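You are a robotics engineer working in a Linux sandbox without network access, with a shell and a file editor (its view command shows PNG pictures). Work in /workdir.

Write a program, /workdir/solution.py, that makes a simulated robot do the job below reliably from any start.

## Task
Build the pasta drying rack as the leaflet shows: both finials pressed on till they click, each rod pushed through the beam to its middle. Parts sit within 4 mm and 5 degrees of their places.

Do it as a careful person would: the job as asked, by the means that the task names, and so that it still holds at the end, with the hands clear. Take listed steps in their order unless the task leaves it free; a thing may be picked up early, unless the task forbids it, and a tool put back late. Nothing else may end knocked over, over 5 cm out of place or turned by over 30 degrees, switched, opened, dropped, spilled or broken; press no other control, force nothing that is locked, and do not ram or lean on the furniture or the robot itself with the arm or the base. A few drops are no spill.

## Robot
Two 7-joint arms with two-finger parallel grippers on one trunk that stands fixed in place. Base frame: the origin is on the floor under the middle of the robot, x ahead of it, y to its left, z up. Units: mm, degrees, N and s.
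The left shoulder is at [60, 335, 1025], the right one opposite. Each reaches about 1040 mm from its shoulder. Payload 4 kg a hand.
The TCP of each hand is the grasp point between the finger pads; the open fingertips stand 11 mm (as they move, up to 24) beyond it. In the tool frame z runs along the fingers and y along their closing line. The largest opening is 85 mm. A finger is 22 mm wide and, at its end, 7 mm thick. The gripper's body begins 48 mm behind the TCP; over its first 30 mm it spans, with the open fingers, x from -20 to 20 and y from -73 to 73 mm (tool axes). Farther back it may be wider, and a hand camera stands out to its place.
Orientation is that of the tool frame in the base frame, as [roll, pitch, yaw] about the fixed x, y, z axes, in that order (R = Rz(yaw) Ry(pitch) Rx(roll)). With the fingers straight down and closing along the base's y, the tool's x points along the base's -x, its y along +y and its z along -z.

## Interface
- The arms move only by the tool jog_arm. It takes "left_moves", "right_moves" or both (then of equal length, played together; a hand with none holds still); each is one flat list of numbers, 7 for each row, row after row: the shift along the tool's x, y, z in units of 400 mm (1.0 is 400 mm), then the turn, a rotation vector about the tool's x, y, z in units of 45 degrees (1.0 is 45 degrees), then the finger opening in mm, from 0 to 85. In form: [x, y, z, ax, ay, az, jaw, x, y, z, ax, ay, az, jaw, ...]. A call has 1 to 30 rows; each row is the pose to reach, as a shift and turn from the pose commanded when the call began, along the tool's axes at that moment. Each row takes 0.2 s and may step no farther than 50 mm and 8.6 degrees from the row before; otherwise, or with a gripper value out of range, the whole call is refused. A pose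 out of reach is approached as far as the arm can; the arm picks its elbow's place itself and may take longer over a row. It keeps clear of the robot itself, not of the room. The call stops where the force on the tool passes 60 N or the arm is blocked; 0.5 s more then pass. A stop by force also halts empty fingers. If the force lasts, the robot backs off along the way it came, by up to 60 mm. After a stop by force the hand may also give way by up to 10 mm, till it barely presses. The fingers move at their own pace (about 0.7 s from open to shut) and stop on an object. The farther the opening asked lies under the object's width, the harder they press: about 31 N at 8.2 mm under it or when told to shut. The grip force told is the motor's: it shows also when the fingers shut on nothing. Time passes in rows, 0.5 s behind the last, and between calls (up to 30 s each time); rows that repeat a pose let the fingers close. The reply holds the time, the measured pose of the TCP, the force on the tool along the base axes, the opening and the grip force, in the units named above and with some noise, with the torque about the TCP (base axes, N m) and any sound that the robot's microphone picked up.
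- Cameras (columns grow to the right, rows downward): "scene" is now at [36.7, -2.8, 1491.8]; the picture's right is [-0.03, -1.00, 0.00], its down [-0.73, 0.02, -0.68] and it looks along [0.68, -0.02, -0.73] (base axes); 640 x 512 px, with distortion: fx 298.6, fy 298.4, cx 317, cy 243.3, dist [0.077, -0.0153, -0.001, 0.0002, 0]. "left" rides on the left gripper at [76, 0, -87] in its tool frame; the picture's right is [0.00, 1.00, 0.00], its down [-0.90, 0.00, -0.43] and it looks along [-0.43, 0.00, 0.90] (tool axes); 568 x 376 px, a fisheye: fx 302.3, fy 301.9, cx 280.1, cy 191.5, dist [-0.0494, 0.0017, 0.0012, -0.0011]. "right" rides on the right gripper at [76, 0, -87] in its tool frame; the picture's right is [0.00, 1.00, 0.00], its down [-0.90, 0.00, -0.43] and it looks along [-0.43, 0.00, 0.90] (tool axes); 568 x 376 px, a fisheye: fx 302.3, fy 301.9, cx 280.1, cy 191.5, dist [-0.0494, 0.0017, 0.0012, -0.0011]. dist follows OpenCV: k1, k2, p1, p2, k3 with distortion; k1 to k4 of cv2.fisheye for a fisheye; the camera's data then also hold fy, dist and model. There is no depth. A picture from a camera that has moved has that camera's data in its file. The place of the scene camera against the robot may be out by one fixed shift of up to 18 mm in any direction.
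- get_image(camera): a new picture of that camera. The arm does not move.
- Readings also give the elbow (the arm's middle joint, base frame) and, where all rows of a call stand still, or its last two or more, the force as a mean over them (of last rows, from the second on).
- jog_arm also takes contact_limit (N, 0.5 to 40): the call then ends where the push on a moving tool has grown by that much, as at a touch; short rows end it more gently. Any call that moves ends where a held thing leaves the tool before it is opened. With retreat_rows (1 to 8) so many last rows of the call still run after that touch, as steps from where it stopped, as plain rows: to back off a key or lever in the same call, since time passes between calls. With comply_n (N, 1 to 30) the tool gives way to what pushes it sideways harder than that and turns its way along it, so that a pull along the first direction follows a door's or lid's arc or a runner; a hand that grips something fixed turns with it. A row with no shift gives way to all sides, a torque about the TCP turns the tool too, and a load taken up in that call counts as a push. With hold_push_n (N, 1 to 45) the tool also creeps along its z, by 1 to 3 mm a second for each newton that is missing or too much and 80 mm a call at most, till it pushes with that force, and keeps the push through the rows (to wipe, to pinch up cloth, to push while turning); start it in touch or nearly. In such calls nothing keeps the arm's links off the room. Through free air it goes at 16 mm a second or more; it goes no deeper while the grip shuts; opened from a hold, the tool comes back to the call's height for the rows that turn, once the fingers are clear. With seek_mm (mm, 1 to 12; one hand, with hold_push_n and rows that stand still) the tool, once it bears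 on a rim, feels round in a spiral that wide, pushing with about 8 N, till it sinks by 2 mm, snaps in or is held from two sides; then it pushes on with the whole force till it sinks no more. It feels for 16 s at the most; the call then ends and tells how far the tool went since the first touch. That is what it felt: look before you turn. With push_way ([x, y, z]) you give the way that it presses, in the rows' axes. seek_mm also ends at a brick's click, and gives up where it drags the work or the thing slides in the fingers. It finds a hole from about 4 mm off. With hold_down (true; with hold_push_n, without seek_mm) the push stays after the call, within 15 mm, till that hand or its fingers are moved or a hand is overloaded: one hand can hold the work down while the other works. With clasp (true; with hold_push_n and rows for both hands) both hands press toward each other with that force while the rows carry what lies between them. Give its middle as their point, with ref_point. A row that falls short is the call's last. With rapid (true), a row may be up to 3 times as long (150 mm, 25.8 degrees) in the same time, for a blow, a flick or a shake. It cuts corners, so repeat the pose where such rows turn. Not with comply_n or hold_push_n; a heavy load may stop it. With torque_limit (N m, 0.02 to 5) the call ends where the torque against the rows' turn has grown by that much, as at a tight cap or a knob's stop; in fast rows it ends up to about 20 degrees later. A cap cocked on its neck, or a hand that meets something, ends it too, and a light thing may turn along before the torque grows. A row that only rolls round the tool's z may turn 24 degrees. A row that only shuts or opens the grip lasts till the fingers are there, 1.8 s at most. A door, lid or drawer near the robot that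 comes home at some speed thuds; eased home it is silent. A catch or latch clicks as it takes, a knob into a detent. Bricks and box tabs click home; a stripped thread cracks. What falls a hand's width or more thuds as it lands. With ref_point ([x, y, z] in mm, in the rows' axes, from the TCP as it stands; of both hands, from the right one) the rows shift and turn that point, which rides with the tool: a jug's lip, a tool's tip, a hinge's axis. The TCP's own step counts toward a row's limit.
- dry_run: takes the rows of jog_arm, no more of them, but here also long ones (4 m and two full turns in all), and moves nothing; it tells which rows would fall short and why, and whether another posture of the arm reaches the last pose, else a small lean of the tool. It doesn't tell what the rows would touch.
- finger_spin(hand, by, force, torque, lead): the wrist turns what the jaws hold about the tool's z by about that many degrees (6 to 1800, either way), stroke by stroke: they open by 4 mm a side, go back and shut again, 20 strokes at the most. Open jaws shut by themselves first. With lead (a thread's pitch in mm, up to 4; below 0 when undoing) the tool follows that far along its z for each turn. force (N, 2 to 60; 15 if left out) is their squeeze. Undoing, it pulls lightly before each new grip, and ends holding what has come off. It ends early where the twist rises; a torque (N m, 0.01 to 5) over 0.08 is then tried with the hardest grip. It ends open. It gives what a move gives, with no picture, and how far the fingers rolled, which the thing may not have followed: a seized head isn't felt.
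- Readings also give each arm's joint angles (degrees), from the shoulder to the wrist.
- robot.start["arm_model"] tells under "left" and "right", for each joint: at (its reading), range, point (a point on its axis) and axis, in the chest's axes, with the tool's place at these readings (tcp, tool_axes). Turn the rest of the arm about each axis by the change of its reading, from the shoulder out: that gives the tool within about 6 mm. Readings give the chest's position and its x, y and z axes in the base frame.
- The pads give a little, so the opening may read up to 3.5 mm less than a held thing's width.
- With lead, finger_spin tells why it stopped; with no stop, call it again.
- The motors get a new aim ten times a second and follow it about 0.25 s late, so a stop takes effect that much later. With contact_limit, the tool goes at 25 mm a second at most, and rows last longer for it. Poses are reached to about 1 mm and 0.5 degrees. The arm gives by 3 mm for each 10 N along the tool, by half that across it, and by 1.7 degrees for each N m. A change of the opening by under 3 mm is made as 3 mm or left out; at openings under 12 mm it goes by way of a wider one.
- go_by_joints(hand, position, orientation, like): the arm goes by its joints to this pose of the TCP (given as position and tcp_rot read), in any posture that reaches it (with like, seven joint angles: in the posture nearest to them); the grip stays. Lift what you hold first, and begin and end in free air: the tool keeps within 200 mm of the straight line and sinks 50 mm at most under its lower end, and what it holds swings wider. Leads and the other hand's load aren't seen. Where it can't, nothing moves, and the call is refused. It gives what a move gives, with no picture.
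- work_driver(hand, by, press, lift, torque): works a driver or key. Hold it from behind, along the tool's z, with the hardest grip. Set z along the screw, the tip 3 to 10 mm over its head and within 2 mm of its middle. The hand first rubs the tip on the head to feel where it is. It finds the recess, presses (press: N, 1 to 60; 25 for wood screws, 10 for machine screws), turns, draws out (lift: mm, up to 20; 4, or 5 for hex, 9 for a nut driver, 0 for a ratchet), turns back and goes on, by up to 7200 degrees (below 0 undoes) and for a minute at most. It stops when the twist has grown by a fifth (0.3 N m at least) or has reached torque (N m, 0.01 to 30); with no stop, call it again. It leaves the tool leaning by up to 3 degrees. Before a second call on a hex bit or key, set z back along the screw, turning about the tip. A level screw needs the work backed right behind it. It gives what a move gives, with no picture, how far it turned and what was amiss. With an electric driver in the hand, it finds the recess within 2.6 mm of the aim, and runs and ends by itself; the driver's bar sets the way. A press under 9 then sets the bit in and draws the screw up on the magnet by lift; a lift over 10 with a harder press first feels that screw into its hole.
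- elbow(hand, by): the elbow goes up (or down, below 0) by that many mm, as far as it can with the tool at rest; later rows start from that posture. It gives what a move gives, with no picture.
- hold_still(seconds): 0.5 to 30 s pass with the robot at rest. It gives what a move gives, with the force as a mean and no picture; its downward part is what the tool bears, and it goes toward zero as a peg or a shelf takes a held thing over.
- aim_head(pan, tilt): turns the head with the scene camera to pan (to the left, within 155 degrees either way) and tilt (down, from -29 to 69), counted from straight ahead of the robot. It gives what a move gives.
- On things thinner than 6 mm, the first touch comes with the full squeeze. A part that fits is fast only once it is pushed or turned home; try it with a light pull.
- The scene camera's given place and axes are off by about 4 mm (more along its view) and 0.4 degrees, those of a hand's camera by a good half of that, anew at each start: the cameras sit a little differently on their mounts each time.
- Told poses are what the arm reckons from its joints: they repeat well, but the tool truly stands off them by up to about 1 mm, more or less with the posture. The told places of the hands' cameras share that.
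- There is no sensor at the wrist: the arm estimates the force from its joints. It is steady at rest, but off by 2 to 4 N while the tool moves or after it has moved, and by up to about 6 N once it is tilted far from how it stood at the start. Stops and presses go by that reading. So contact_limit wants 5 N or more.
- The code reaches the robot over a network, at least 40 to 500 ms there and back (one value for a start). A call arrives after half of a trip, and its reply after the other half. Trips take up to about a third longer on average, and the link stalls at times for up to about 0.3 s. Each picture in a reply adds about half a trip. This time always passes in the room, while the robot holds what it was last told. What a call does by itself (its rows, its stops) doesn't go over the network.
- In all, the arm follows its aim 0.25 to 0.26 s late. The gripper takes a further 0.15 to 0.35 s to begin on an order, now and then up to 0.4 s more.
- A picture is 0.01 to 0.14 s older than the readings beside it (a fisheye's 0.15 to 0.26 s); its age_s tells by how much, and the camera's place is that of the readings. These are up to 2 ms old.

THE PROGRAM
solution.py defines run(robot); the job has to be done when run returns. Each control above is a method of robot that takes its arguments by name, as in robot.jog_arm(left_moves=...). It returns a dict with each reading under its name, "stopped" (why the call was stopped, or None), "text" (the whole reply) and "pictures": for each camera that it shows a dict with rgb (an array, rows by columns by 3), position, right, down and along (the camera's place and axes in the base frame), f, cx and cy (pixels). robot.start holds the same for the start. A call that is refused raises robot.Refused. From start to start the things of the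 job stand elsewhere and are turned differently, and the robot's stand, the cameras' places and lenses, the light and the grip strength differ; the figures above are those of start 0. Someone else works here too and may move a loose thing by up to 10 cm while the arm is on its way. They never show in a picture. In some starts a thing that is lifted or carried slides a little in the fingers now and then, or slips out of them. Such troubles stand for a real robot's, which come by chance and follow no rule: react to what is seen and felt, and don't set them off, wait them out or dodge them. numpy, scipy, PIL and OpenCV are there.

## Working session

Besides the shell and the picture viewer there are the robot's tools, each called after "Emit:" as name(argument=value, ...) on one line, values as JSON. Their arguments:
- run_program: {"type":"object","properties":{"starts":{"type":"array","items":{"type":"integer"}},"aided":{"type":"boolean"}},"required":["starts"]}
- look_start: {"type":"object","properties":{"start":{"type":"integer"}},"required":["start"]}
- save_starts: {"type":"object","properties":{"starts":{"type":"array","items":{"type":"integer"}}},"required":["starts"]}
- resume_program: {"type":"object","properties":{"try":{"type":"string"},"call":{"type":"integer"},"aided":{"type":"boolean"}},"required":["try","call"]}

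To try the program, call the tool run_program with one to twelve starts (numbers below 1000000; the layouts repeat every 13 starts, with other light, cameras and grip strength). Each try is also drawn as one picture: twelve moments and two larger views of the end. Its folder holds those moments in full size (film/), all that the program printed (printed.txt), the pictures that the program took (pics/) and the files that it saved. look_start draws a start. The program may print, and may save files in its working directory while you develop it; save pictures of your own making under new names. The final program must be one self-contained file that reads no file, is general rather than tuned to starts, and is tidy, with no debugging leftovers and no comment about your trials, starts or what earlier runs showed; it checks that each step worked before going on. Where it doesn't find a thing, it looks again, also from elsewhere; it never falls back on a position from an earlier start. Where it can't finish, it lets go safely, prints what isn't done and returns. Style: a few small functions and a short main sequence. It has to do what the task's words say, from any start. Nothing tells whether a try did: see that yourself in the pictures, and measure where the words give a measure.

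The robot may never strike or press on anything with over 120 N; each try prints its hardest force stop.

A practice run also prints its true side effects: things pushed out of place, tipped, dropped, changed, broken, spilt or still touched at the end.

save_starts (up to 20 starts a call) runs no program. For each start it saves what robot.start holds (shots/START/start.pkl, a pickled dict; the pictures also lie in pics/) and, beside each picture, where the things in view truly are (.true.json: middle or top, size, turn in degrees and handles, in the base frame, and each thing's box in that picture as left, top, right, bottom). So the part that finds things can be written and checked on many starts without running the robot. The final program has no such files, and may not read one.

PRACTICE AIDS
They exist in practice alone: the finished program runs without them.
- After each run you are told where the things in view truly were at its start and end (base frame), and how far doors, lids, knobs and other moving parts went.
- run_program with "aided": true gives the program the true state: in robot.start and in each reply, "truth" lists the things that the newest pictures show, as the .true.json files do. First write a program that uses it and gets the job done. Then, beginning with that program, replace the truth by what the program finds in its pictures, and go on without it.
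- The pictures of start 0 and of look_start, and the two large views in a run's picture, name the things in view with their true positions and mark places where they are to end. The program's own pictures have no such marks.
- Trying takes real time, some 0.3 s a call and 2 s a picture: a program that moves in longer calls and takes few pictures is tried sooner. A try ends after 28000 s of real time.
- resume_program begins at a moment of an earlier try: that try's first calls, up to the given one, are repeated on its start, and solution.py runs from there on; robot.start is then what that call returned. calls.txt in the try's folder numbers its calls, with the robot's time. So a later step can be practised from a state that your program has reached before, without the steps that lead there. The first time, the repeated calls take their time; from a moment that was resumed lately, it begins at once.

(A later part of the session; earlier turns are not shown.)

View /workdir/pics/a.png

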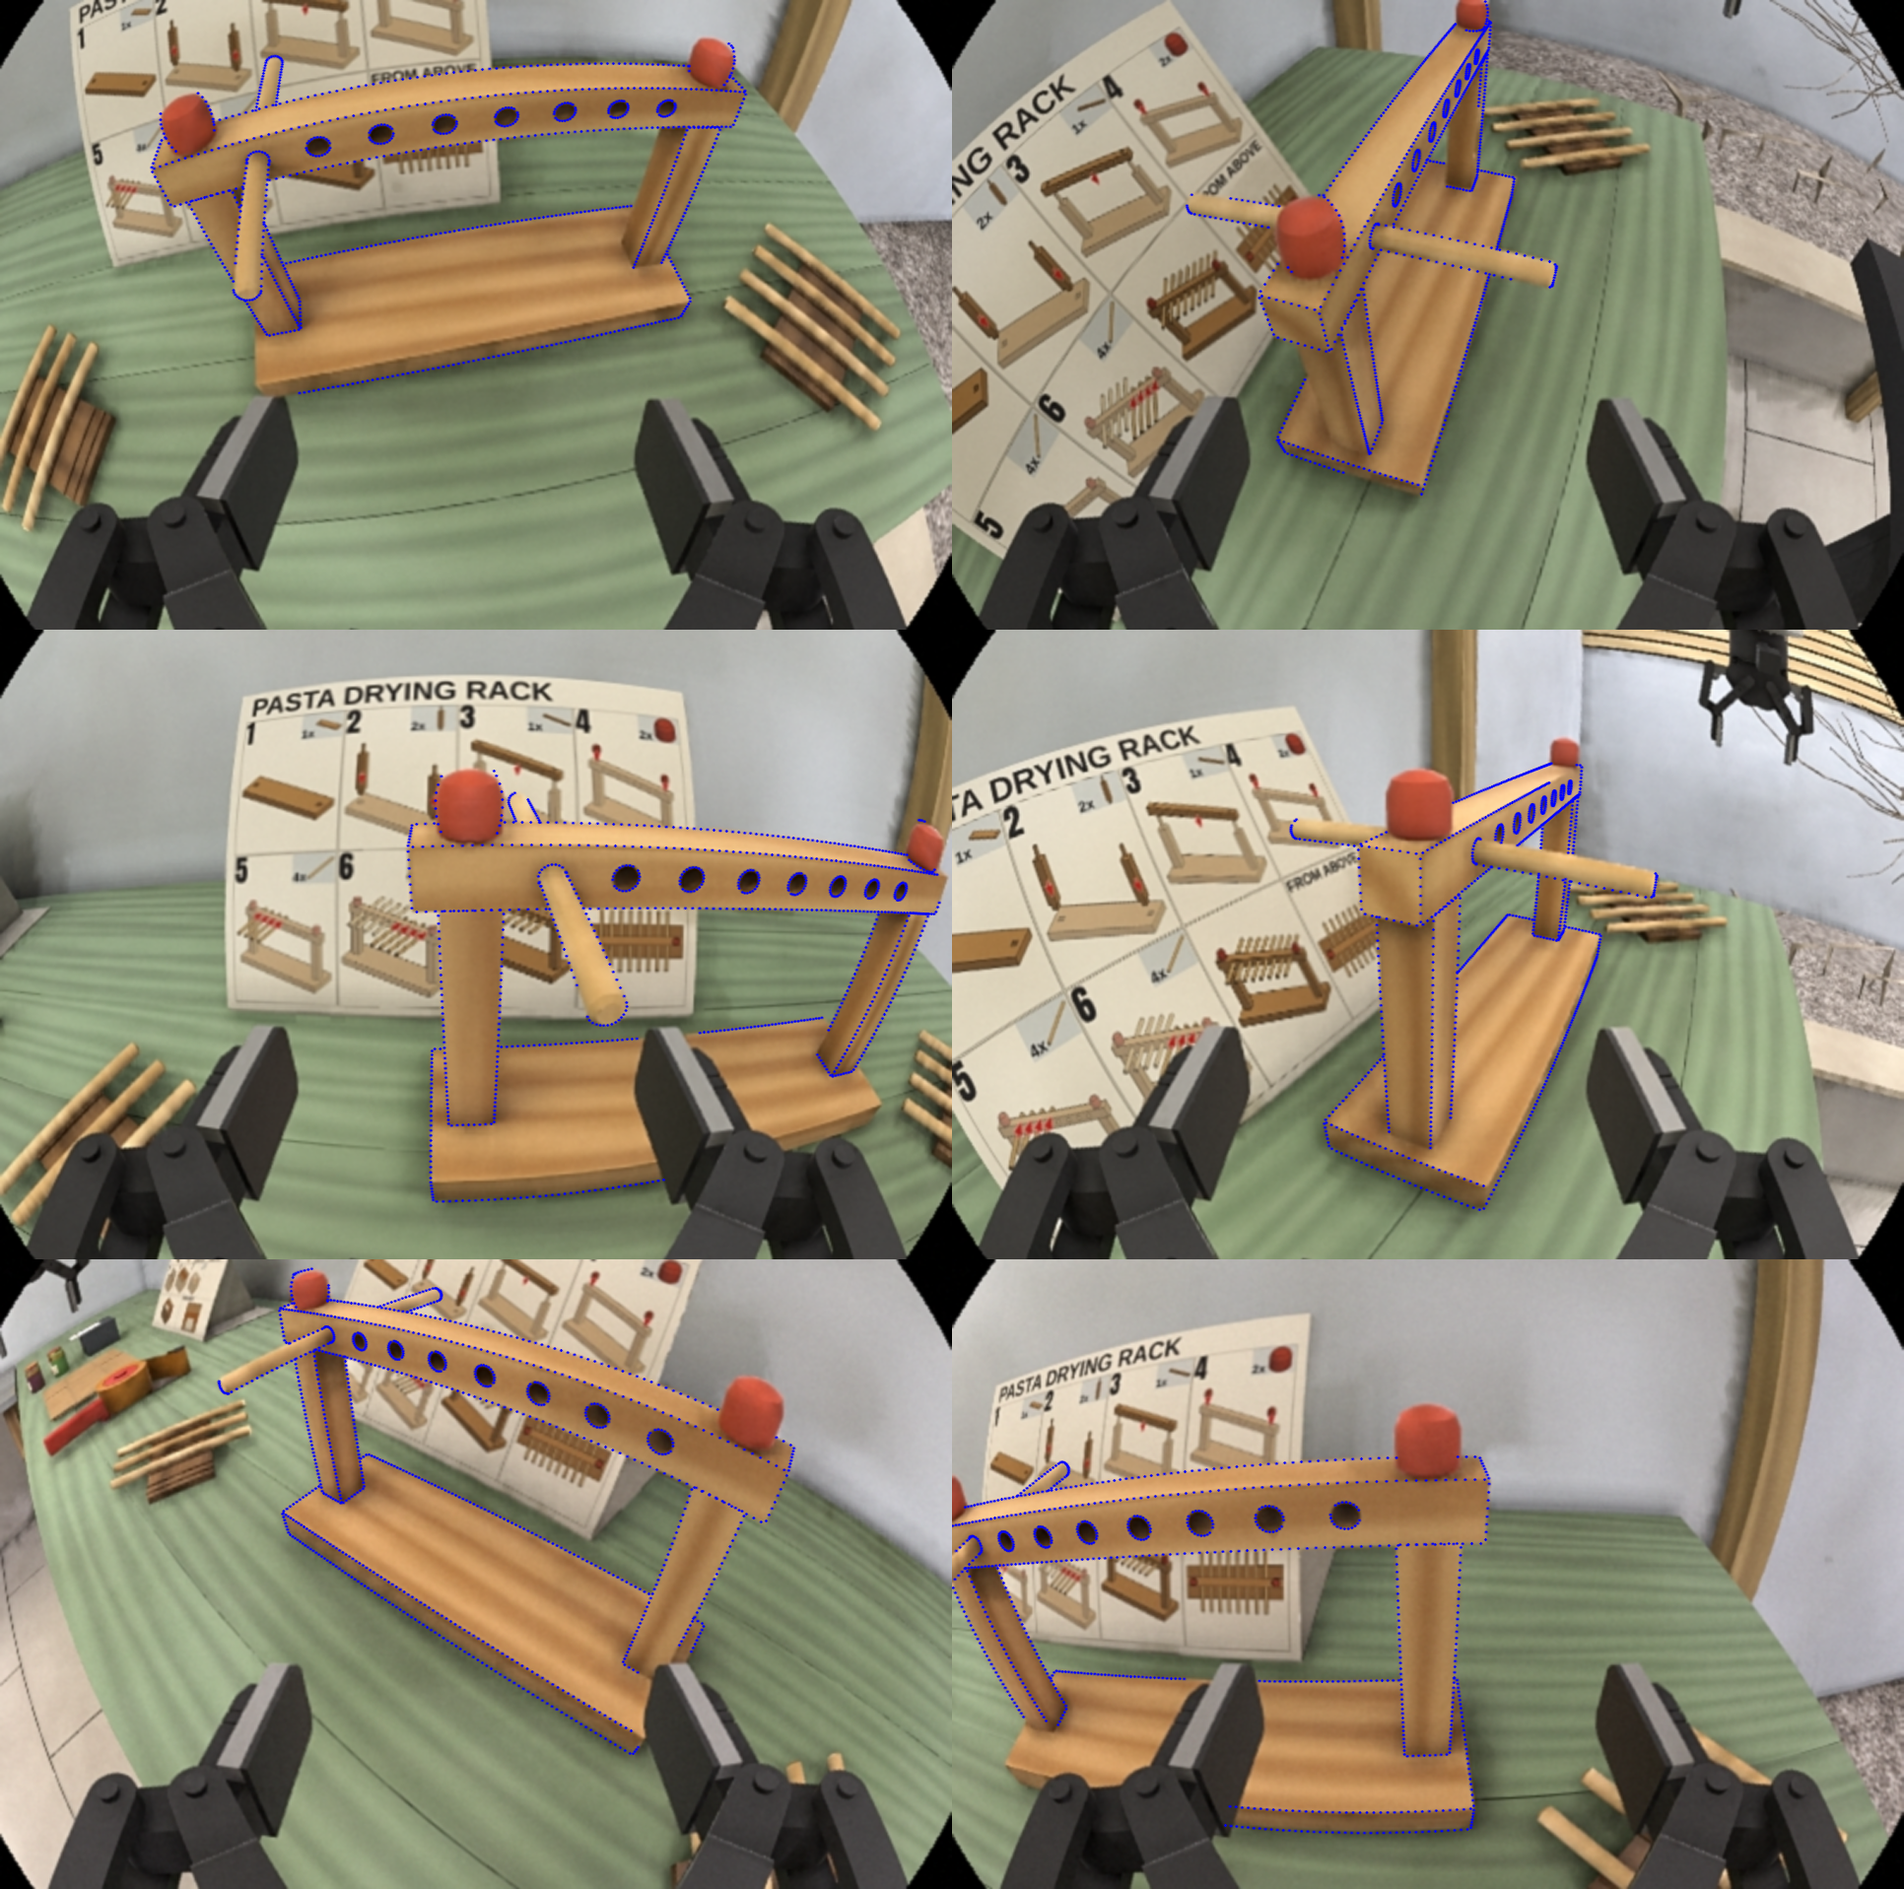

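```bash
cd /workdir; ls; ls dev; cat dev/core.py
```

```text
dev
pics
runs
shots
solution.py
start0
ba.pkl
cam.py
core.py
dbg.py
e1.py
e2.py
e3.py
e4.py
e5.py
e6.py
e7.py
e8.py
e9.py
exp.py
h.py
kin.py
lay.py
lib0.py
mk.sh
mont.py
mount0.pkl
pk.py
t1.py
t2.py
t3.py
t4.py
t5.py
t6.py
t7.py
vision.py
import cv2
import numpy as np
from scipy import ndimage
from scipy.sparse.csgraph import dijkstra
from scipy.spatial import ConvexHull
from scipy.spatial.transform import Rotation

X, Y, Z = np.eye(3)
RNG = np.random.default_rng(0)
TABLE_Z = 740.0


class Trouble(Exception):
    """A step did not come off."""


# ---------------------------------------------------------------- poses (4 x 4 matrices, mm and degrees)

def unit(v):
    return np.asarray(v, float) / np.linalg.norm(v, axis=-1, keepdims=True)


def pose(at=(0, 0, 0), turn=(0, 0, 0)):
    T = np.eye(4)
    T[:3, :3], T[:3, 3] = Rotation.from_rotvec(turn, degrees=True).as_matrix(), at
    return T


def frame(at, z, x):
    T, y = pose(at), unit(np.cross(z, x))
    T[:3, :3] = np.column_stack([np.cross(y, unit(z)), y, unit(z)])
    return T


def inv(T):
    return np.linalg.inv(T)


def apply(T, points):
    return np.asarray(points, float) @ T[:3, :3].T + T[:3, 3]


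def turn_of(T):
    return Rotation.from_matrix(T[:3, :3]).as_rotvec(degrees=True)


def box(T, size):
    return inv(T), np.asarray(size, float) / 2


def stick(a, b, width):
    a, b = np.asarray(a, float), np.asarray(b, float)
    return box(frame((a + b) / 2, b - a, (1, 2, 3)), (width, width, np.linalg.norm(b - a)))


def distance(points, boxes):
    """Distance of each point from the nearest box."""
    T, half = map(np.array, zip(*boxes))
    local = (points @ T[:, :3, :3].reshape(-1, 3).T).reshape(*points.shape[:-1], -1, 3) + T[:, :3, 3]
    out = np.abs(local) - half
    return (np.linalg.norm(np.maximum(out, 0), axis=-1) + np.minimum(out.max(-1), 0)).min(-1)


# ---------------------------------------------------------------- an arm: its model, planning and moves

LINK_STEPS = np.linspace(0, 1, 7)[1:]
WRIST_BALLS = np.array([(0, 0, -255, 52), (0, 0, -205, 48), (0, 0, -160, 46), (0, 0, -118, 46), (70, 24, -152, 28),
                        (70, -24, -152, 28), (-45, 0, -100, 24), (81, 0, -98, 23)], float)
FINGER_BALLS = np.array([(0, s * y, z, r) for s in (1, -1) for y, z, r in ((42, -65, 36), (48, -28, 30), (25, 5, 30))])


class Arm:
    def __init__(self, robot, side):
        self.robot, self.side, self.other, self.load = robot, side, None, np.zeros((0, 4))
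        model, chest = robot.start["arm_model"][side], np.array(robot.start["chest position"])
        self.zero, self.range = np.array(model["at"]), np.array(model["range"])
        self.points, self.axes = chest + model["point"], unit(model["axis"])
        self.tool = frame(chest + model["tcp"], model["tool_axes"][2], model["tool_axes"][0])
        self.read(robot.start)
        self.aim, self.jaw = self.pose, 85.0

    def read(self, reply):
        at, rot, self.force, self.width, self.q = (
            np.array(reply[f"{self.side}_{key}"], float) for key in ("position", "tcp_rot", "force", "width", "joint angles"))
        self.pose = pose(at, Rotation.from_euler("xyz", rot, degrees=True).as_rotvec(degrees=True))
        self.reply = reply

    def forward(self, q):
        """Tool place and axes, and the joints' places and axes, for rows of joint angles."""
        R, shift, points, axes = np.tile(np.eye(3), (len(q), 1, 1)), np.zeros((len(q), 3)), [], []
        for point, axis, angle in zip(self.points, self.axes, np.radians(q - self.zero).T):
            points.append(R @ point + shift)
            axes.append(R @ axis)
            R = R @ Rotation.from_rotvec(np.outer(angle, axis)).as_matrix()
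            shift = points[-1] - R @ point
        return R @ self.tool[:3, 3] + shift, R @ self.tool[:3, :3], np.stack(points, 1), np.stack(axes, 1)

    def solve(self, T, q, steps):
        """Damped least squares from each row of q toward the tool pose T; gives the angles and what is left."""
        for _ in range(steps):
            at, R, points, axes = self.forward(q)
            miss = np.hstack([T[:3, 3] - at, 300 * Rotation.from_matrix(T[:3, :3] @ R.transpose(0, 2, 1)).as_rotvec()])
            J = np.concatenate([np.cross(axes, at[:, None] - points), 300 * axes], 2)
            step = np.degrees(J @ np.linalg.solve(J.transpose(0, 2, 1) @ J + 300 * np.eye(6), miss[..., None]))[..., 0]
            q = np.clip(q + step / np.maximum(1, np.abs(step).max(1, keepdims=True) / 30), *self.range.T)
        return q, np.linalg.norm(miss, axis=1)

    def balls(self, q, hand=True):
        at, R, points, _ = self.forward(q)
        local = np.vstack([WRIST_BALLS, FINGER_BALLS, self.load]) if hand else WRIST_BALLS
        links = [points[:, a, None] + LINK_STEPS[:, None] * (points[:, b] - points[:, a])[:, None] for a, b in ((1, 3), (3, 5))]
        centres = np.concatenate(links + [at[:, None] + local[:, :3] @ R.transpose(0, 2, 1)], 1)
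        return centres, np.concatenate([np.full(6, 65), np.full(6, 58), local[:, 3]])

    def room(self, q, boxes, hand=True):
        """Free room round the arm in mm, for rows of joint angles."""
        centres, radii = self.balls(q, hand)
        (others,), other_radii = self.other.balls(self.other.q[None])
        apart = (np.linalg.norm(centres[:, :, None] - others, axis=-1) - other_radii).min(-1) - 10
        return (np.minimum(distance(centres, boxes), apart) - radii).min(1)

    def posture(self, poses, boxes):
        """Cost and joint angles of the best posture at poses[0] from which straight moves reach the other poses."""
        seeds = RNG.uniform(*np.transpose([(-90, 90), (0, 80), (-110, 110), (30, 130), (-170, 170), (-100, 100), (-170, 170)]), (70, 7))
        if np.linalg.norm(apply(poses[0], (0, 0, -310)) - self.points[1]) > 740:
            return np.inf, None
        first, miss = self.solve(poses[0], np.vstack([self.q, seeds]), 22)
        first = q = first[miss < 1]
        if not len(q):
            return np.inf, None
        room, slack = self.room(q, boxes), np.full(len(q), 30.0)
        for T in poses:
            q, miss = self.solve(T, q, 6)
            room = np.minimum(room, self.room(q, boxes, hand=False) + 5)
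            slack = np.minimum(slack, np.minimum(q - self.range[:, 0], self.range[:, 1] - q).min(1) - 99 * (miss > 1))
        cost = 0.06 * np.abs(first - self.q).sum(1) + 0.1 * (30 - slack) ** 2 + 0.02 * np.maximum(45 - room, 0) ** 2
        cost += 0.03 * np.maximum(1250 - self.forward(q)[2][:, 3, 2], 0)
        cost[(slack < 10) | (room < 12)] = np.inf
        return cost.min(), first[cost.argmin()]

    def route(self, goal, boxes):
        """Postures from here to goal, joined by free straight ways in joint space (a lazy road map)."""
        need = min(20, self.room(np.array([self.q, goal]), boxes).min() - 2)
        for spread in (6, 15, 30, 50):
            nodes = self.q + RNG.uniform(0, 1, (250, 1)) * (goal - self.q) + RNG.normal(0, spread, (250, 7))
            nodes = np.clip(nodes, self.range[:, 0] + 8, self.range[:, 1] - 8)
            nodes = np.vstack([self.q, goal, nodes[self.room(nodes, boxes) > 35][:80]])
            length = np.linalg.norm((nodes[:, None] - nodes) * (3, 3, 2, 2, 1, 1, 0.5), axis=-1) + 20
            free = set()
            for _ in range(600):
                cost, before = dijkstra(length, indices=1, return_predecessors=True)
                if np.isinf(cost[0]):
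                    break
                way = [0]
                while way[-1] != 1:
                    way.append(before[way[-1]])
                for a, b in set(zip(way, way[1:])) - free:
                    if self.room(np.linspace(nodes[a], nodes[b], int(length[a, b] / 5) + 2), boxes).min() < need:
                        length[a, b] = length[b, a] = np.inf
                        break
                    free.add((a, b))
                else:
                    return nodes[way]
        raise Trouble(f"the {self.side} arm finds no free way")

    def travel(self, poses, boxes):
        """Go through free air to poses[0], in a posture that suits the poses after it."""
        for attempt in range(6):
            cost, goal = self.posture(poses, boxes)
            if np.isinf(cost):
                raise Trouble(f"the {self.side} arm does not reach")
            try:
                way = self.route(goal, boxes)
                for a, b in zip(way, way[1:]):
                    pieces = int(np.abs((b - a) / (50, 50, 60, 60, 90, 70, 180)).max()) + 1 + attempt
                    for q in np.linspace(a, b, pieces + 1)[1:]:
                        self.swing(q, poses[0] if np.allclose(q, goal) else None)
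                return
            except self.robot.Refused:
                continue
        raise Trouble(f"the {self.side} arm finds no way")

    def swing(self, q, T):
        (at,), (R,), _, _ = self.forward(q[None])
        T = frame(at, R[:, 2], R[:, 0]) if T is None else T
        rot = Rotation.from_matrix(T[:3, :3]).as_euler("xyz", degrees=True)
        self.read(self.robot.go_by_joints(hand=self.side, position=T[:3, 3].tolist(), orientation=rot.tolist(), like=q.tolist()))
        self.aim = self.pose if self.reply["stopped"] else T
        if self.reply["stopped"]:
            raise Trouble(self.reply["stopped"])

    def move(self, T=None, jaw=None, step=40.0, rest=0, **options):
        """Straight move to T; true if it was not stopped."""
        way = inv(self.aim) @ (self.aim if T is None else T)
        row = np.concatenate([way[:3, 3] / 400, turn_of(way) / 45])
        count = int(max(np.linalg.norm(row[:3]) * 400 / step, np.linalg.norm(row[3:]) * 45 / 7)) + 1
        self.jaw = self.jaw if jaw is None else float(jaw)
        shares = np.concatenate([np.linspace(0, 1, min(count, 30 - rest) + 1)[1:], np.ones(rest)])
        rows = [float(v) for share in shares for v in (*row * share, self.jaw)]
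        self.read(self.robot.jog_arm(**{self.side + "_moves": rows}, **options))
        done = not self.reply["stopped"]
        if done:
            self.aim = self.aim @ way
        else:
            share = np.clip(unit(way[:3, 3] + 1e-9) @ (inv(self.aim) @ self.pose)[:3, 3] / (np.linalg.norm(way[:3, 3]) + 1e-9), 0, 1)
            self.aim = self.aim @ pose(way[:3, 3] * share, turn_of(way) * share)
        if "now the measured" in self.reply["text"] or "hold_push_n" in options:
            self.aim = self.pose
        return done
```

```bash
cd /workdir; cat dev/vision.py; cat dev/dbg.py; cat dev/mk.sh
```

```text
# ---------------------------------------------------------------- shapes: convex solids, in each part's own frame

class Solid:
    """A convex body: its faces, and marks along its edges with the two faces that meet there."""

    def __init__(self, corners, hides=True):
        hull, marks = ConvexHull(corners), []
        self.corners, self.hides, self.faces = hull.points, hides, np.unique(hull.equations.round(5), axis=0)
        for i, k in np.ndindex(hull.neighbors.shape):
            one, two = hull.equations[[i, hull.neighbors[i, k]], :3]
            if i < hull.neighbors[i, k] and one @ two < 0.9999:
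                a, b = hull.points[np.delete(hull.simplices[i], k)]
                count = int(np.linalg.norm(b - a) / 4) + 1
                marks += [(a + (b - a) * (n + 0.5) / count, (b - a) / count, one, two) for n in range(count)]
        self.marks = np.array(marks)

    def covers(self, eye, points):
        """Which of the points this body hides from the eye."""
        start = self.faces[:, :3] @ eye + self.faces[:, 3] + 0.3
        change = (points - eye) @ self.faces[:, :3].T
        share = -start / np.where(change == 0, 1e-9, change)
        return np.where(change < 0, share, 0).max(1) < np.where(change >= 0, share, 1).min(1).clip(max=1)


def block(at, size, hides=True):
    return Solid(np.add(at, (np.array(list(np.ndindex(2, 2, 2))) - 0.5) * size), hides)


def lathe(at, axis, profile, hides=True):
    """A turned body from pairs of (place along the axis, diameter)."""
    angles = np.radians(np.arange(0, 360, 15))
    rings = [(d / 2 * np.cos(a), d / 2 * np.sin(a), h) for h, d in profile for a in angles]
    return Solid(apply(frame(at, axis, Y), rings), hides)


def fingers(opening):
    tip, bodies = 11 + 13 * np.sqrt(1 - min(opening / 86, 1) ** 2), []
    for side in (1, -1):
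        for x, y, z in ((11, (0, 12), (-40, 0)), (16, (3, 24), (-62, -40)), (19, (14, 48), (-70, -44))):
            bodies.append(block((0, side * (opening / 2 + np.mean(y)), tip + np.mean(z)), (2 * x, np.ptp(y), np.ptp(z))))
    return bodies


SPAN, HOLES = 150.0, 33.0 * np.arange(3.5, -4, -1)
PIN = ((0, 12), (41.5, 12), (44, 8))
SHAPES = {
    "base": [block((0, 0, 0), (110, 350, 27))] + [block((0, y, 13.5), (19, 19, 0.02), False) for y in (SPAN, -SPAN)],
    "upright": [block((0, 0, -11.5), (28, 28, 150)), block((0, 0, -97), (18, 18, 21)), lathe((0, 0, 63.5), Z, PIN)],
    "beam": [block((0, 0, 0), (28, 350, 30))]
            + [lathe((0, y, 0), X, ((-14, 12.6), (14, 12.6)), False) for y in HOLES]
            + [lathe((0, y, 0), Z, ((-15, 13), (15, 13)), False) for y in (SPAN, -SPAN)],
    "finial": [lathe((0, 0, 0), Z, ((-14, 23), (-7, 27), (0, 28), (7, 26.5), (14, 21)))],
    "rod": [lathe((0, 0, 0), X, ((-100, 9.5), (-98.5, 12), (98.5, 12), (100, 9.5)))],
}
PADS = [block((0, side * 46.25, -7.75), (22, 7.5, 37.5)) for side in (1, -1)]


# ---------------------------------------------------------------- pictures

class View:
    """A picture with its camera; `bodies` lists the (solids, pose) that are known to hide things in it."""

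    def __init__(self, picture, mount=np.eye(4)):
        self.rgb = cv2.GaussianBlur(picture["rgb"].astype(np.float32), (0, 0), 0.6)
        self.pose = frame(picture["position"], picture["along"], picture["right"]) @ mount
        self.focal, self.middle = np.array([picture["f"], picture["fy"]]), np.array([picture["cx"], picture["cy"]])
        self.dist, self.fisheye, self.bodies = picture["dist"], picture["model"] == "fisheye", []

    def pixels(self, points):
        p, k = apply(inv(self.pose), points), self.dist
        radius = np.hypot(p[..., :1], p[..., 1:2]) + 1e-9
        angle, way = np.arctan2(radius, p[..., 2:]), p[..., :2] / radius
        if self.fisheye:
            flat = way * angle * np.polyval([*k[::-1], 1], angle ** 2)
        else:
            r, slant = np.tan(np.minimum(angle, 1.1)), np.array([k[3], k[2]])
            flat = way * r * np.polyval([k[4], k[1], k[0], 1], r * r) + r * r * (slant + 2 * way * (way @ slant)[..., None])
        return np.where(angle < 0.98, flat * self.focal + self.middle, -999)

    def colours(self, pixels):
        """Colours at these pixels; not a number outside the picture."""
        return cv2.remap(self.rgb, pixels.astype(np.float32), None, cv2.INTER_LINEAR, borderValue=(np.nan,) * 3)

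    def outline(self, solids, T):
        """The visible edge marks of a shape at pose T: their places and their steps along the edge."""
        marks = np.concatenate([solid.marks for solid in solids])
        sight = unit(apply(inv(T), self.pose[:3, 3]) - marks[:, 0])
        facing = np.einsum("nij,nj->ni", marks[:, 2:], sight)
        sharp = np.einsum("ni,ni->n", marks[:, 2], marks[:, 3]) < 0.3
        marks = marks[(facing.prod(1) < 0) | (sharp & (facing.min(1) > 0.15))]
        points = apply(T, marks[:, 0])
        seen = np.isfinite(self.colours(self.pixels(points)[None])[0, :, 0])
        for bodies, place in [(solids, T)] + self.bodies:
            eye, local = apply(inv(place), self.pose[:3, 3]), apply(inv(place), points)
            for body in bodies:
                if body.hides:
                    seen &= ~body.covers(eye, local)
        return points[seen], marks[seen, 1] @ T[:3, :3].T

    def edges(self, points, steps, reach):
        """Edge strength along each mark's normal, in half pixels from -reach to reach; and the normals."""
        at = self.pixels(points)
        along = unit(self.pixels(points + 0.01 * steps) - at + 1e-9)
        normal = along[:, ::-1] * (1, -1)
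        line = at[:, None] + np.arange(-reach - 0.5, reach + 1, 0.5)[:, None] * normal[:, None]
        colour = np.mean([self.colours(line + side * along[:, None]) for side in (-1.5, 0, 1.5)], 0)
        change = (colour[:, 2:] - colour[:, :-2]) @ np.array([(0.33, 3, 0), (0.33, -3, 1.5), (0.33, 0, -1.5)])
        return np.nan_to_num(np.linalg.norm(change, axis=-1)), normal

    def fit(self, solids, T, slack, pivot=None):
        """The pose near T at which a shape's edges match the picture, and the share of them that do.

        slack: how far it may be off (mm and degrees) along and about the axes of pivot."""
        pivot = pose(T[:3, 3]) if pivot is None else pivot
        slack, change, share = np.array(slack, float), np.zeros(6), 0.0
        for turn in range(8):
            now = pivot @ pose(change[:3], change[3:]) @ inv(pivot) @ T
            points, steps = self.outline(solids, now)
            if len(points) < 12:
                return T, 0.0
            reach = (40, 12)[turn] if turn < 2 else 3
            strength, normal = self.edges(points, steps, reach)
            moved = [pivot @ pose(*nudge.reshape(2, 3)) @ inv(pivot) for nudge in 0.01 * np.eye(6)]
            slope = np.array([((self.pixels(apply(M, points)) - self.pixels(points)) * normal).sum(1) for M in moved]).T
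            slope = np.where(np.abs(slope) < 1, 100 * slope, 0)
            weight = np.linalg.norm(self.pixels(points + 0.01 * steps) - self.pixels(points), axis=1).clip(0, 0.05) / 0.05
            if turn < 2:
                change = best_vote(strength, slope, weight, change, slack, slack / (1, 4)[turn])
                continue
            offset, height = nearest_peak(strength)
            weight, scale = weight * height / (height + 12), (1.5, 1.0, 0.7, 0.5, 0.5, 0.5)[turn - 2]
            share = np.average((np.abs(offset) < 1.2) & (height > 6), weights=np.linalg.norm(steps, axis=1))
            weight = weight / (1 + (offset / scale) ** 2) ** 2
            change = change + np.linalg.solve(slope.T * weight @ slope + np.diag(slack ** -2),
                                              slope.T * weight @ offset - change / slack ** 2)
        return pivot @ pose(change[:3], change[3:]) @ inv(pivot) @ T, share


def best_vote(strength, slope, weight, change, slack, spread):
    """Search the changes of a pose, coarse to fine, for the one that puts most marks on an edge."""
    votes, middle = strength / (strength + 15), strength.shape[1] // 2
    trials = change + RNG.normal(0, spread, (2500, 6)) * (np.arange(2500) > 0)[:, None]
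    for blur in (5, 3, 2, 1):
        soft = ndimage.gaussian_filter1d(ndimage.maximum_filter1d(votes, blur, axis=1), blur, axis=1)
        index = (middle + 0.5 + 2 * (trials - change) @ slope.T).clip(0, 2 * middle).astype(int)
        score = soft[np.arange(len(soft)), index] @ weight / weight.sum() - 0.004 * ((trials / slack) ** 2).sum(1)
        best, spread = trials[np.argsort(-score)[:30]], spread / 2.5
        trials = np.vstack([best, np.repeat(best, 30, 0) + RNG.normal(0, spread / 2, (900, 6))])
    return best[0]


def nearest_peak(strength):
    """Offset in pixels and height of the edge that each mark most likely belongs to."""
    before, here, after = strength[:, :-2], strength[:, 1:-1], strength[:, 2:]
    offset = (np.arange(here.shape[1]) - here.shape[1] // 2 + (after - before) / (2 * np.maximum(2 * here - before - after, 1e-6))) / 2
    height = here * (here > before) * (here >= after) * (before * after > 0)
    pick = np.arange(len(here)), (height / (1 + offset ** 2 / 2)).argmax(1)
    return np.where(height[pick] > 0, offset[pick], 9), height[pick]


import pickle
def LOG(a, tag, extra=''):
    r = a.reply; h = a.side
    e = (a.pose - a.aim)[:3, 3]; w = turn_of(a.pose @ inv(a.aim))
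    more = {k: v for k, v in r.items() if k not in ('stopped', 'text', 't', 'truth', 'pictures') and not k.startswith(('left_', 'right_', 'chest', 'head', 'left joints', 'right joints', 'stopped'))}
    print(f"  {r['t']:6.1f} {h[0]} {tag} {r[h+'_position']} e{np.round(e,1).tolist()} {np.round(np.linalg.norm(w),1)} F{r[h+'_force']} w{r[h+'_width']}/{r[h+'_finger_force']} q{np.round(a.q).astype(int).tolist()} {extra} {(r['stopped'] or '')[:70]} {more or ''}")
def _wrap(cls, name, after):
    old = getattr(cls, name)
    def new(self, *a, **k):
        try: out = old(self, *a, **k)
        except Exception as e:
            print('  EXC', name, type(e).__name__, str(e)[:150]); raise
        after(self, out, a, k); return out
    setattr(cls, name, new)
_wrap(Arm, 'swing', lambda s, o, a, k: LOG(s, 'gbj', np.round(a[0]).astype(int).tolist()))
_wrap(Arm, 'move', lambda s, o, a, k: LOG(s, 'move', {x: y for x, y in k.items() if x == 'contact_limit'} or ''))
def truth(r, names=None):
    for t in r.get('truth', []):
        if names is None or any(n in t['name'] for n in names): print('    TRUE', t['name'], t['centre'], t['yaw'], t['tilt'], t['foot_top_z'])
def snap(a, tag, cam=None, names=None):
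    a.read(a.robot.hold_still(seconds=0.5))
    r = a.robot.get_image(camera=cam or a.side); r['last'] = a.reply; r['pose'] = a.pose
    pickle.dump(r, open(tag + '.pkl', 'wb'))
    if names: truth(r, names)
    return r
#!/bin/sh
cd /workdir && cat dev/core.py dev/dbg.py dev/exp.py dev/$1.py > solution.py
```

```bash
cd /workdir; cat dev/exp.py dev/h.py dev/lay.py dev/t4.py dev/t5.py dev/pk.py
```

```text
def dirv(a): return np.array([np.cos(np.radians(a)),np.sin(np.radians(a)),0])
def up(T,d): return pose(np.asarray(d,float)*(Z if np.isscalar(d) else 1))@T
s=np.sqrt(.5)
TW=[((70,-555,1355),(250,-408,1267)),((124,-571,1422),(335,-455,1455)),((124,-571,1422),(260,-504,1626)),((165,-605,968),(337,-487,935)),((165,-605,968),(387,-592,1030)),((124,-571,1422),(-50,-650,1100))]
ROOM=[box(pose((800,400,640)),(640,2000,200)),box(pose((997,79,873)),(193,420,265)),box(pose((-30,0,1200)),(140,140,900)),box(pose((0,0,1530)),(260,260,200))]+[stick(a,b,50) for a,b in TW]
BASE=pose((794,-82,767),(0,0,3))
def world(n):
    b=list(ROOM)+[box(pose((680,0,755)),(400,1000,30))]
    if n>=1: b.append(box(BASE@pose((0,150,100)),(28,28,200)))
    if n>=2: b.append(box(BASE@pose((0,-150,100)),(28,28,200)))
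    if n>=3: b.append(box(BASE@pose((0,0,165)),(28,350,30)))
    return b
def upright(a,c,u,hole,f,n):
    G=frame(c+u*15+Z*13.5,-s*u-s*Z,-s*u+s*Z)
    a.travel([up(G,90),G],world(n))
    a.move(up(G,30),jaw=44); a.move(G,step=15); a.move(jaw=0)
    held=inv(a.pose)@frame(c-u*107.5,u,Z); held[1,3]=0
    a.load=np.array([(*apply(held,(0,0,z)),22) for z in range(10,215,30)])
    a.move(up(G,100))
    P=frame(hole,Z,-f)@inv(held)
    a.travel([up(P,50),up(P,-20),up(P,-90*f)],world(n))
    a.move(up(P,6)); a.move(up(P,-32),step=4,contact_limit=10)
    a.move(up(a.aim,1),jaw=60); a.load=np.zeros((0,4))
    a.move(up(P,-100*f+10*Z)); snap(a,a.side+'up',names=['upright','base'])
def arms(robot):
    if 'arm_model' not in robot.start:
        print('no arm model',list(robot.start)); robot.start['arm_model']=pickle.load(open('/workdir/shots/0/start.pkl','rb'))['arm_model']
    L,R=Arm(robot,'left'),Arm(robot,'right'); L.other,R.other=R,L
    return L,R
import sys,pickle,glob,json,time
sys.path.insert(0,'/workdir/dev')
exec(open('/workdir/dev/core.py').read()+open('/workdir/dev/vision.py').read())
from lay import things
np.set_printoptions(precision=2,suppress=True,linewidth=200)
def start(s): return pickle.load(open(f'/workdir/shots/{s}/start.pkl','rb'))
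def toolpose(r,side): return pose(r[side+'_position'],Rotation.from_euler('xyz',r[side+'_tcp_rot'],degrees=True).as_rotvec(degrees=True))
def draw(v,items,sc=2,crop=None):
    im=cv2.resize(np.clip(v.rgb,0,255).astype(np.uint8)[...,::-1],None,fx=sc,fy=sc,interpolation=cv2.INTER_CUBIC)
    for solids,T,col in items:
        p,_=v.outline(solids,T)
        for u in (v.pixels(p)+.5)*sc-.5: cv2.circle(im,(int(u[0]*16),int(u[1]*16)),12,col,-1,cv2.LINE_AA,4)
    if crop: im=im[int(crop[1]*sc):int(crop[3]*sc),int(crop[0]*sc):int(crop[2]*sc)]
    return im
def show(ims,cols):
    h=max(i.shape[0] for i in ims); w=max(i.shape[1] for i in ims); rows=(len(ims)+cols-1)//cols
    M=np.zeros((rows*h,cols*w,3),np.uint8)
    for k,i in enumerate(ims): M[k//cols*h:k//cols*h+i.shape[0],k%cols*w:k%cols*w+i.shape[1]]=i
    cv2.imwrite('/workdir/pics/a.png',M)
def six(T): return np.concatenate([T[:3,3],turn_of(T)])
import json,glob,pickle,numpy as np
def things(s):
    out={}
    for f in sorted(glob.glob(f'/workdir/shots/{s}/pics/*.true.json')):
        for t in json.load(open(f))['things']:
            out[(t['name'],tuple(t['centre']))]=t
    return list(out.values())
if __name__=='__main__':
  for s in range(13):
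    st=pickle.load(open(f'/workdir/shots/{s}/start.pkl','rb'))
    print('START',s,'L',st['left_position'],'R',st['right_position'],st['head pan, tilt'])
    T=things(s)
    for n in ('base','beam','upright','finial','rod'):
        print('   ',n,[(int(t['centre'][0]),int(t['centre'][1]),int(t['yaw'])) for t in T if n in t['name']])
import pickle,numpy as np,sys,cv2
sys.path.insert(0,'dev')
from cam import Cam
from lay import things
from scipy import ndimage
ims=[]; out={}
for s in range(13):
    st=pickle.load(open(f'shots/{s}/start.pkl','rb')); T=things(s)
    c=Cam(st['pictures']['scene'])
    o=np.array([600,300,740]);res=5;nu,nv=520,400
    im=c.plane(o,(0,-1,0),(-1,0,0),nu,nv,res); v=cv2.GaussianBlur(im.astype(np.float32),(0,0),1)+8
    a=np.log(v[...,0]/v[...,1]); b=np.log(v[...,1]/v[...,2])
    g=(b-a>0.24)&(a<0)
    g=ndimage.binary_opening(g,iterations=2)
    lab,n=ndimage.label(g); sz=np.bincount(lab.ravel()); sz[0]=0; g=sz[lab]>300
    r,cc=np.nonzero(g); P=np.column_stack([o[0]-(r-(nv-1)/2)*res,o[1]-(cc-(nu-1)/2)*res]).astype(np.float32)
    best=min(np.arange(-80,80,.25),key=lambda y:np.ptp(P@[np.cos(np.radians(y)),np.sin(np.radians(y))]))
    f=np.array([np.cos(np.radians(best)),np.sin(np.radians(best))]); l=np.array([-f[1],f[0]])
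    x0,x1,y0=(P@f).min(),(P@f).max(),(P@l).min()
    print(s,'yaw',best,'front',round(x0),'depth',round(x1-x0),'right',round(y0), 'robot in table',-round(x0),-round(y0))
    def tf(t): return (int(np.dot(t['centre'][:2],f)-x0),int(np.dot(t['centre'][:2],l)-y0))
    for n in ('base','beam','upright','finial','drying rod','leaflet'): print('    ',n,[tf(t) for t in T if n in t['name']],end='')
    print()
    im=im.copy()
    for k in ((x0,y0),(x1,y0),(x0,y0+1500)):
        p=k[0]*f+k[1]*l; cv2.circle(im,(int((o[1]-p[1])/res+nu/2),int((o[0]-p[0])/res+nv/2)),4,(255,0,0),-1)
    im[~g]//=2
    ims.append(im[...,::-1])
ims+= [ims[0]*0]*3
cv2.imwrite('pics/a.png',np.vstack([np.hstack(ims[i*4:i*4+4]) for i in range(4)]))
from h import *
ims=[];D=[]
for s in range(13):
    st=start(s)
    for side in ('left','right'):
        v=View(st['pictures'][side]); T=toolpose(st,side); t=time.time()
        F,q=v.fit(PADS,T,(3,3,3,.25,.25,.25),T)
        d=six(inv(T)@F); D.append(d)
        print(s,side,st[side+'_width'],d,round(q,2),round(time.time()-t,2))
        if s<2: ims.append(draw(v,[(PADS,F,(0,0,255))],3,(110,215,450,376)))
print(np.mean(D,0),np.std(D,0))
show(ims,2)
import sys,cv2,numpy as np,pickle
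cols=int(sys.argv[1]); sc=float(sys.argv[2]); fs=sys.argv[3:]
ims=[]
for f in fs:
    im=list(pickle.load(open(f,'rb'))['pictures'].values())[0]['rgb'][...,::-1].copy() if f.endswith('pkl') else cv2.imread(f)
    im=cv2.resize(im,None,fx=sc,fy=sc,interpolation=cv2.INTER_CUBIC if sc>1 else cv2.INTER_AREA)
    cv2.putText(im,f.split('/')[-1],(5,15),0,0.5,(0,255,255),1); ims.append(im)
h=max(i.shape[0] for i in ims); w=max(i.shape[1] for i in ims)
rows=(len(ims)+cols-1)//cols
M=np.zeros((rows*h,cols*w,3),np.uint8)
for k,i in enumerate(ims): M[k//cols*h:k//cols*h+i.shape[0],k%cols*w:k%cols*w+i.shape[1]]=i
cv2.imwrite('/workdir/pics/a.png',M)
```

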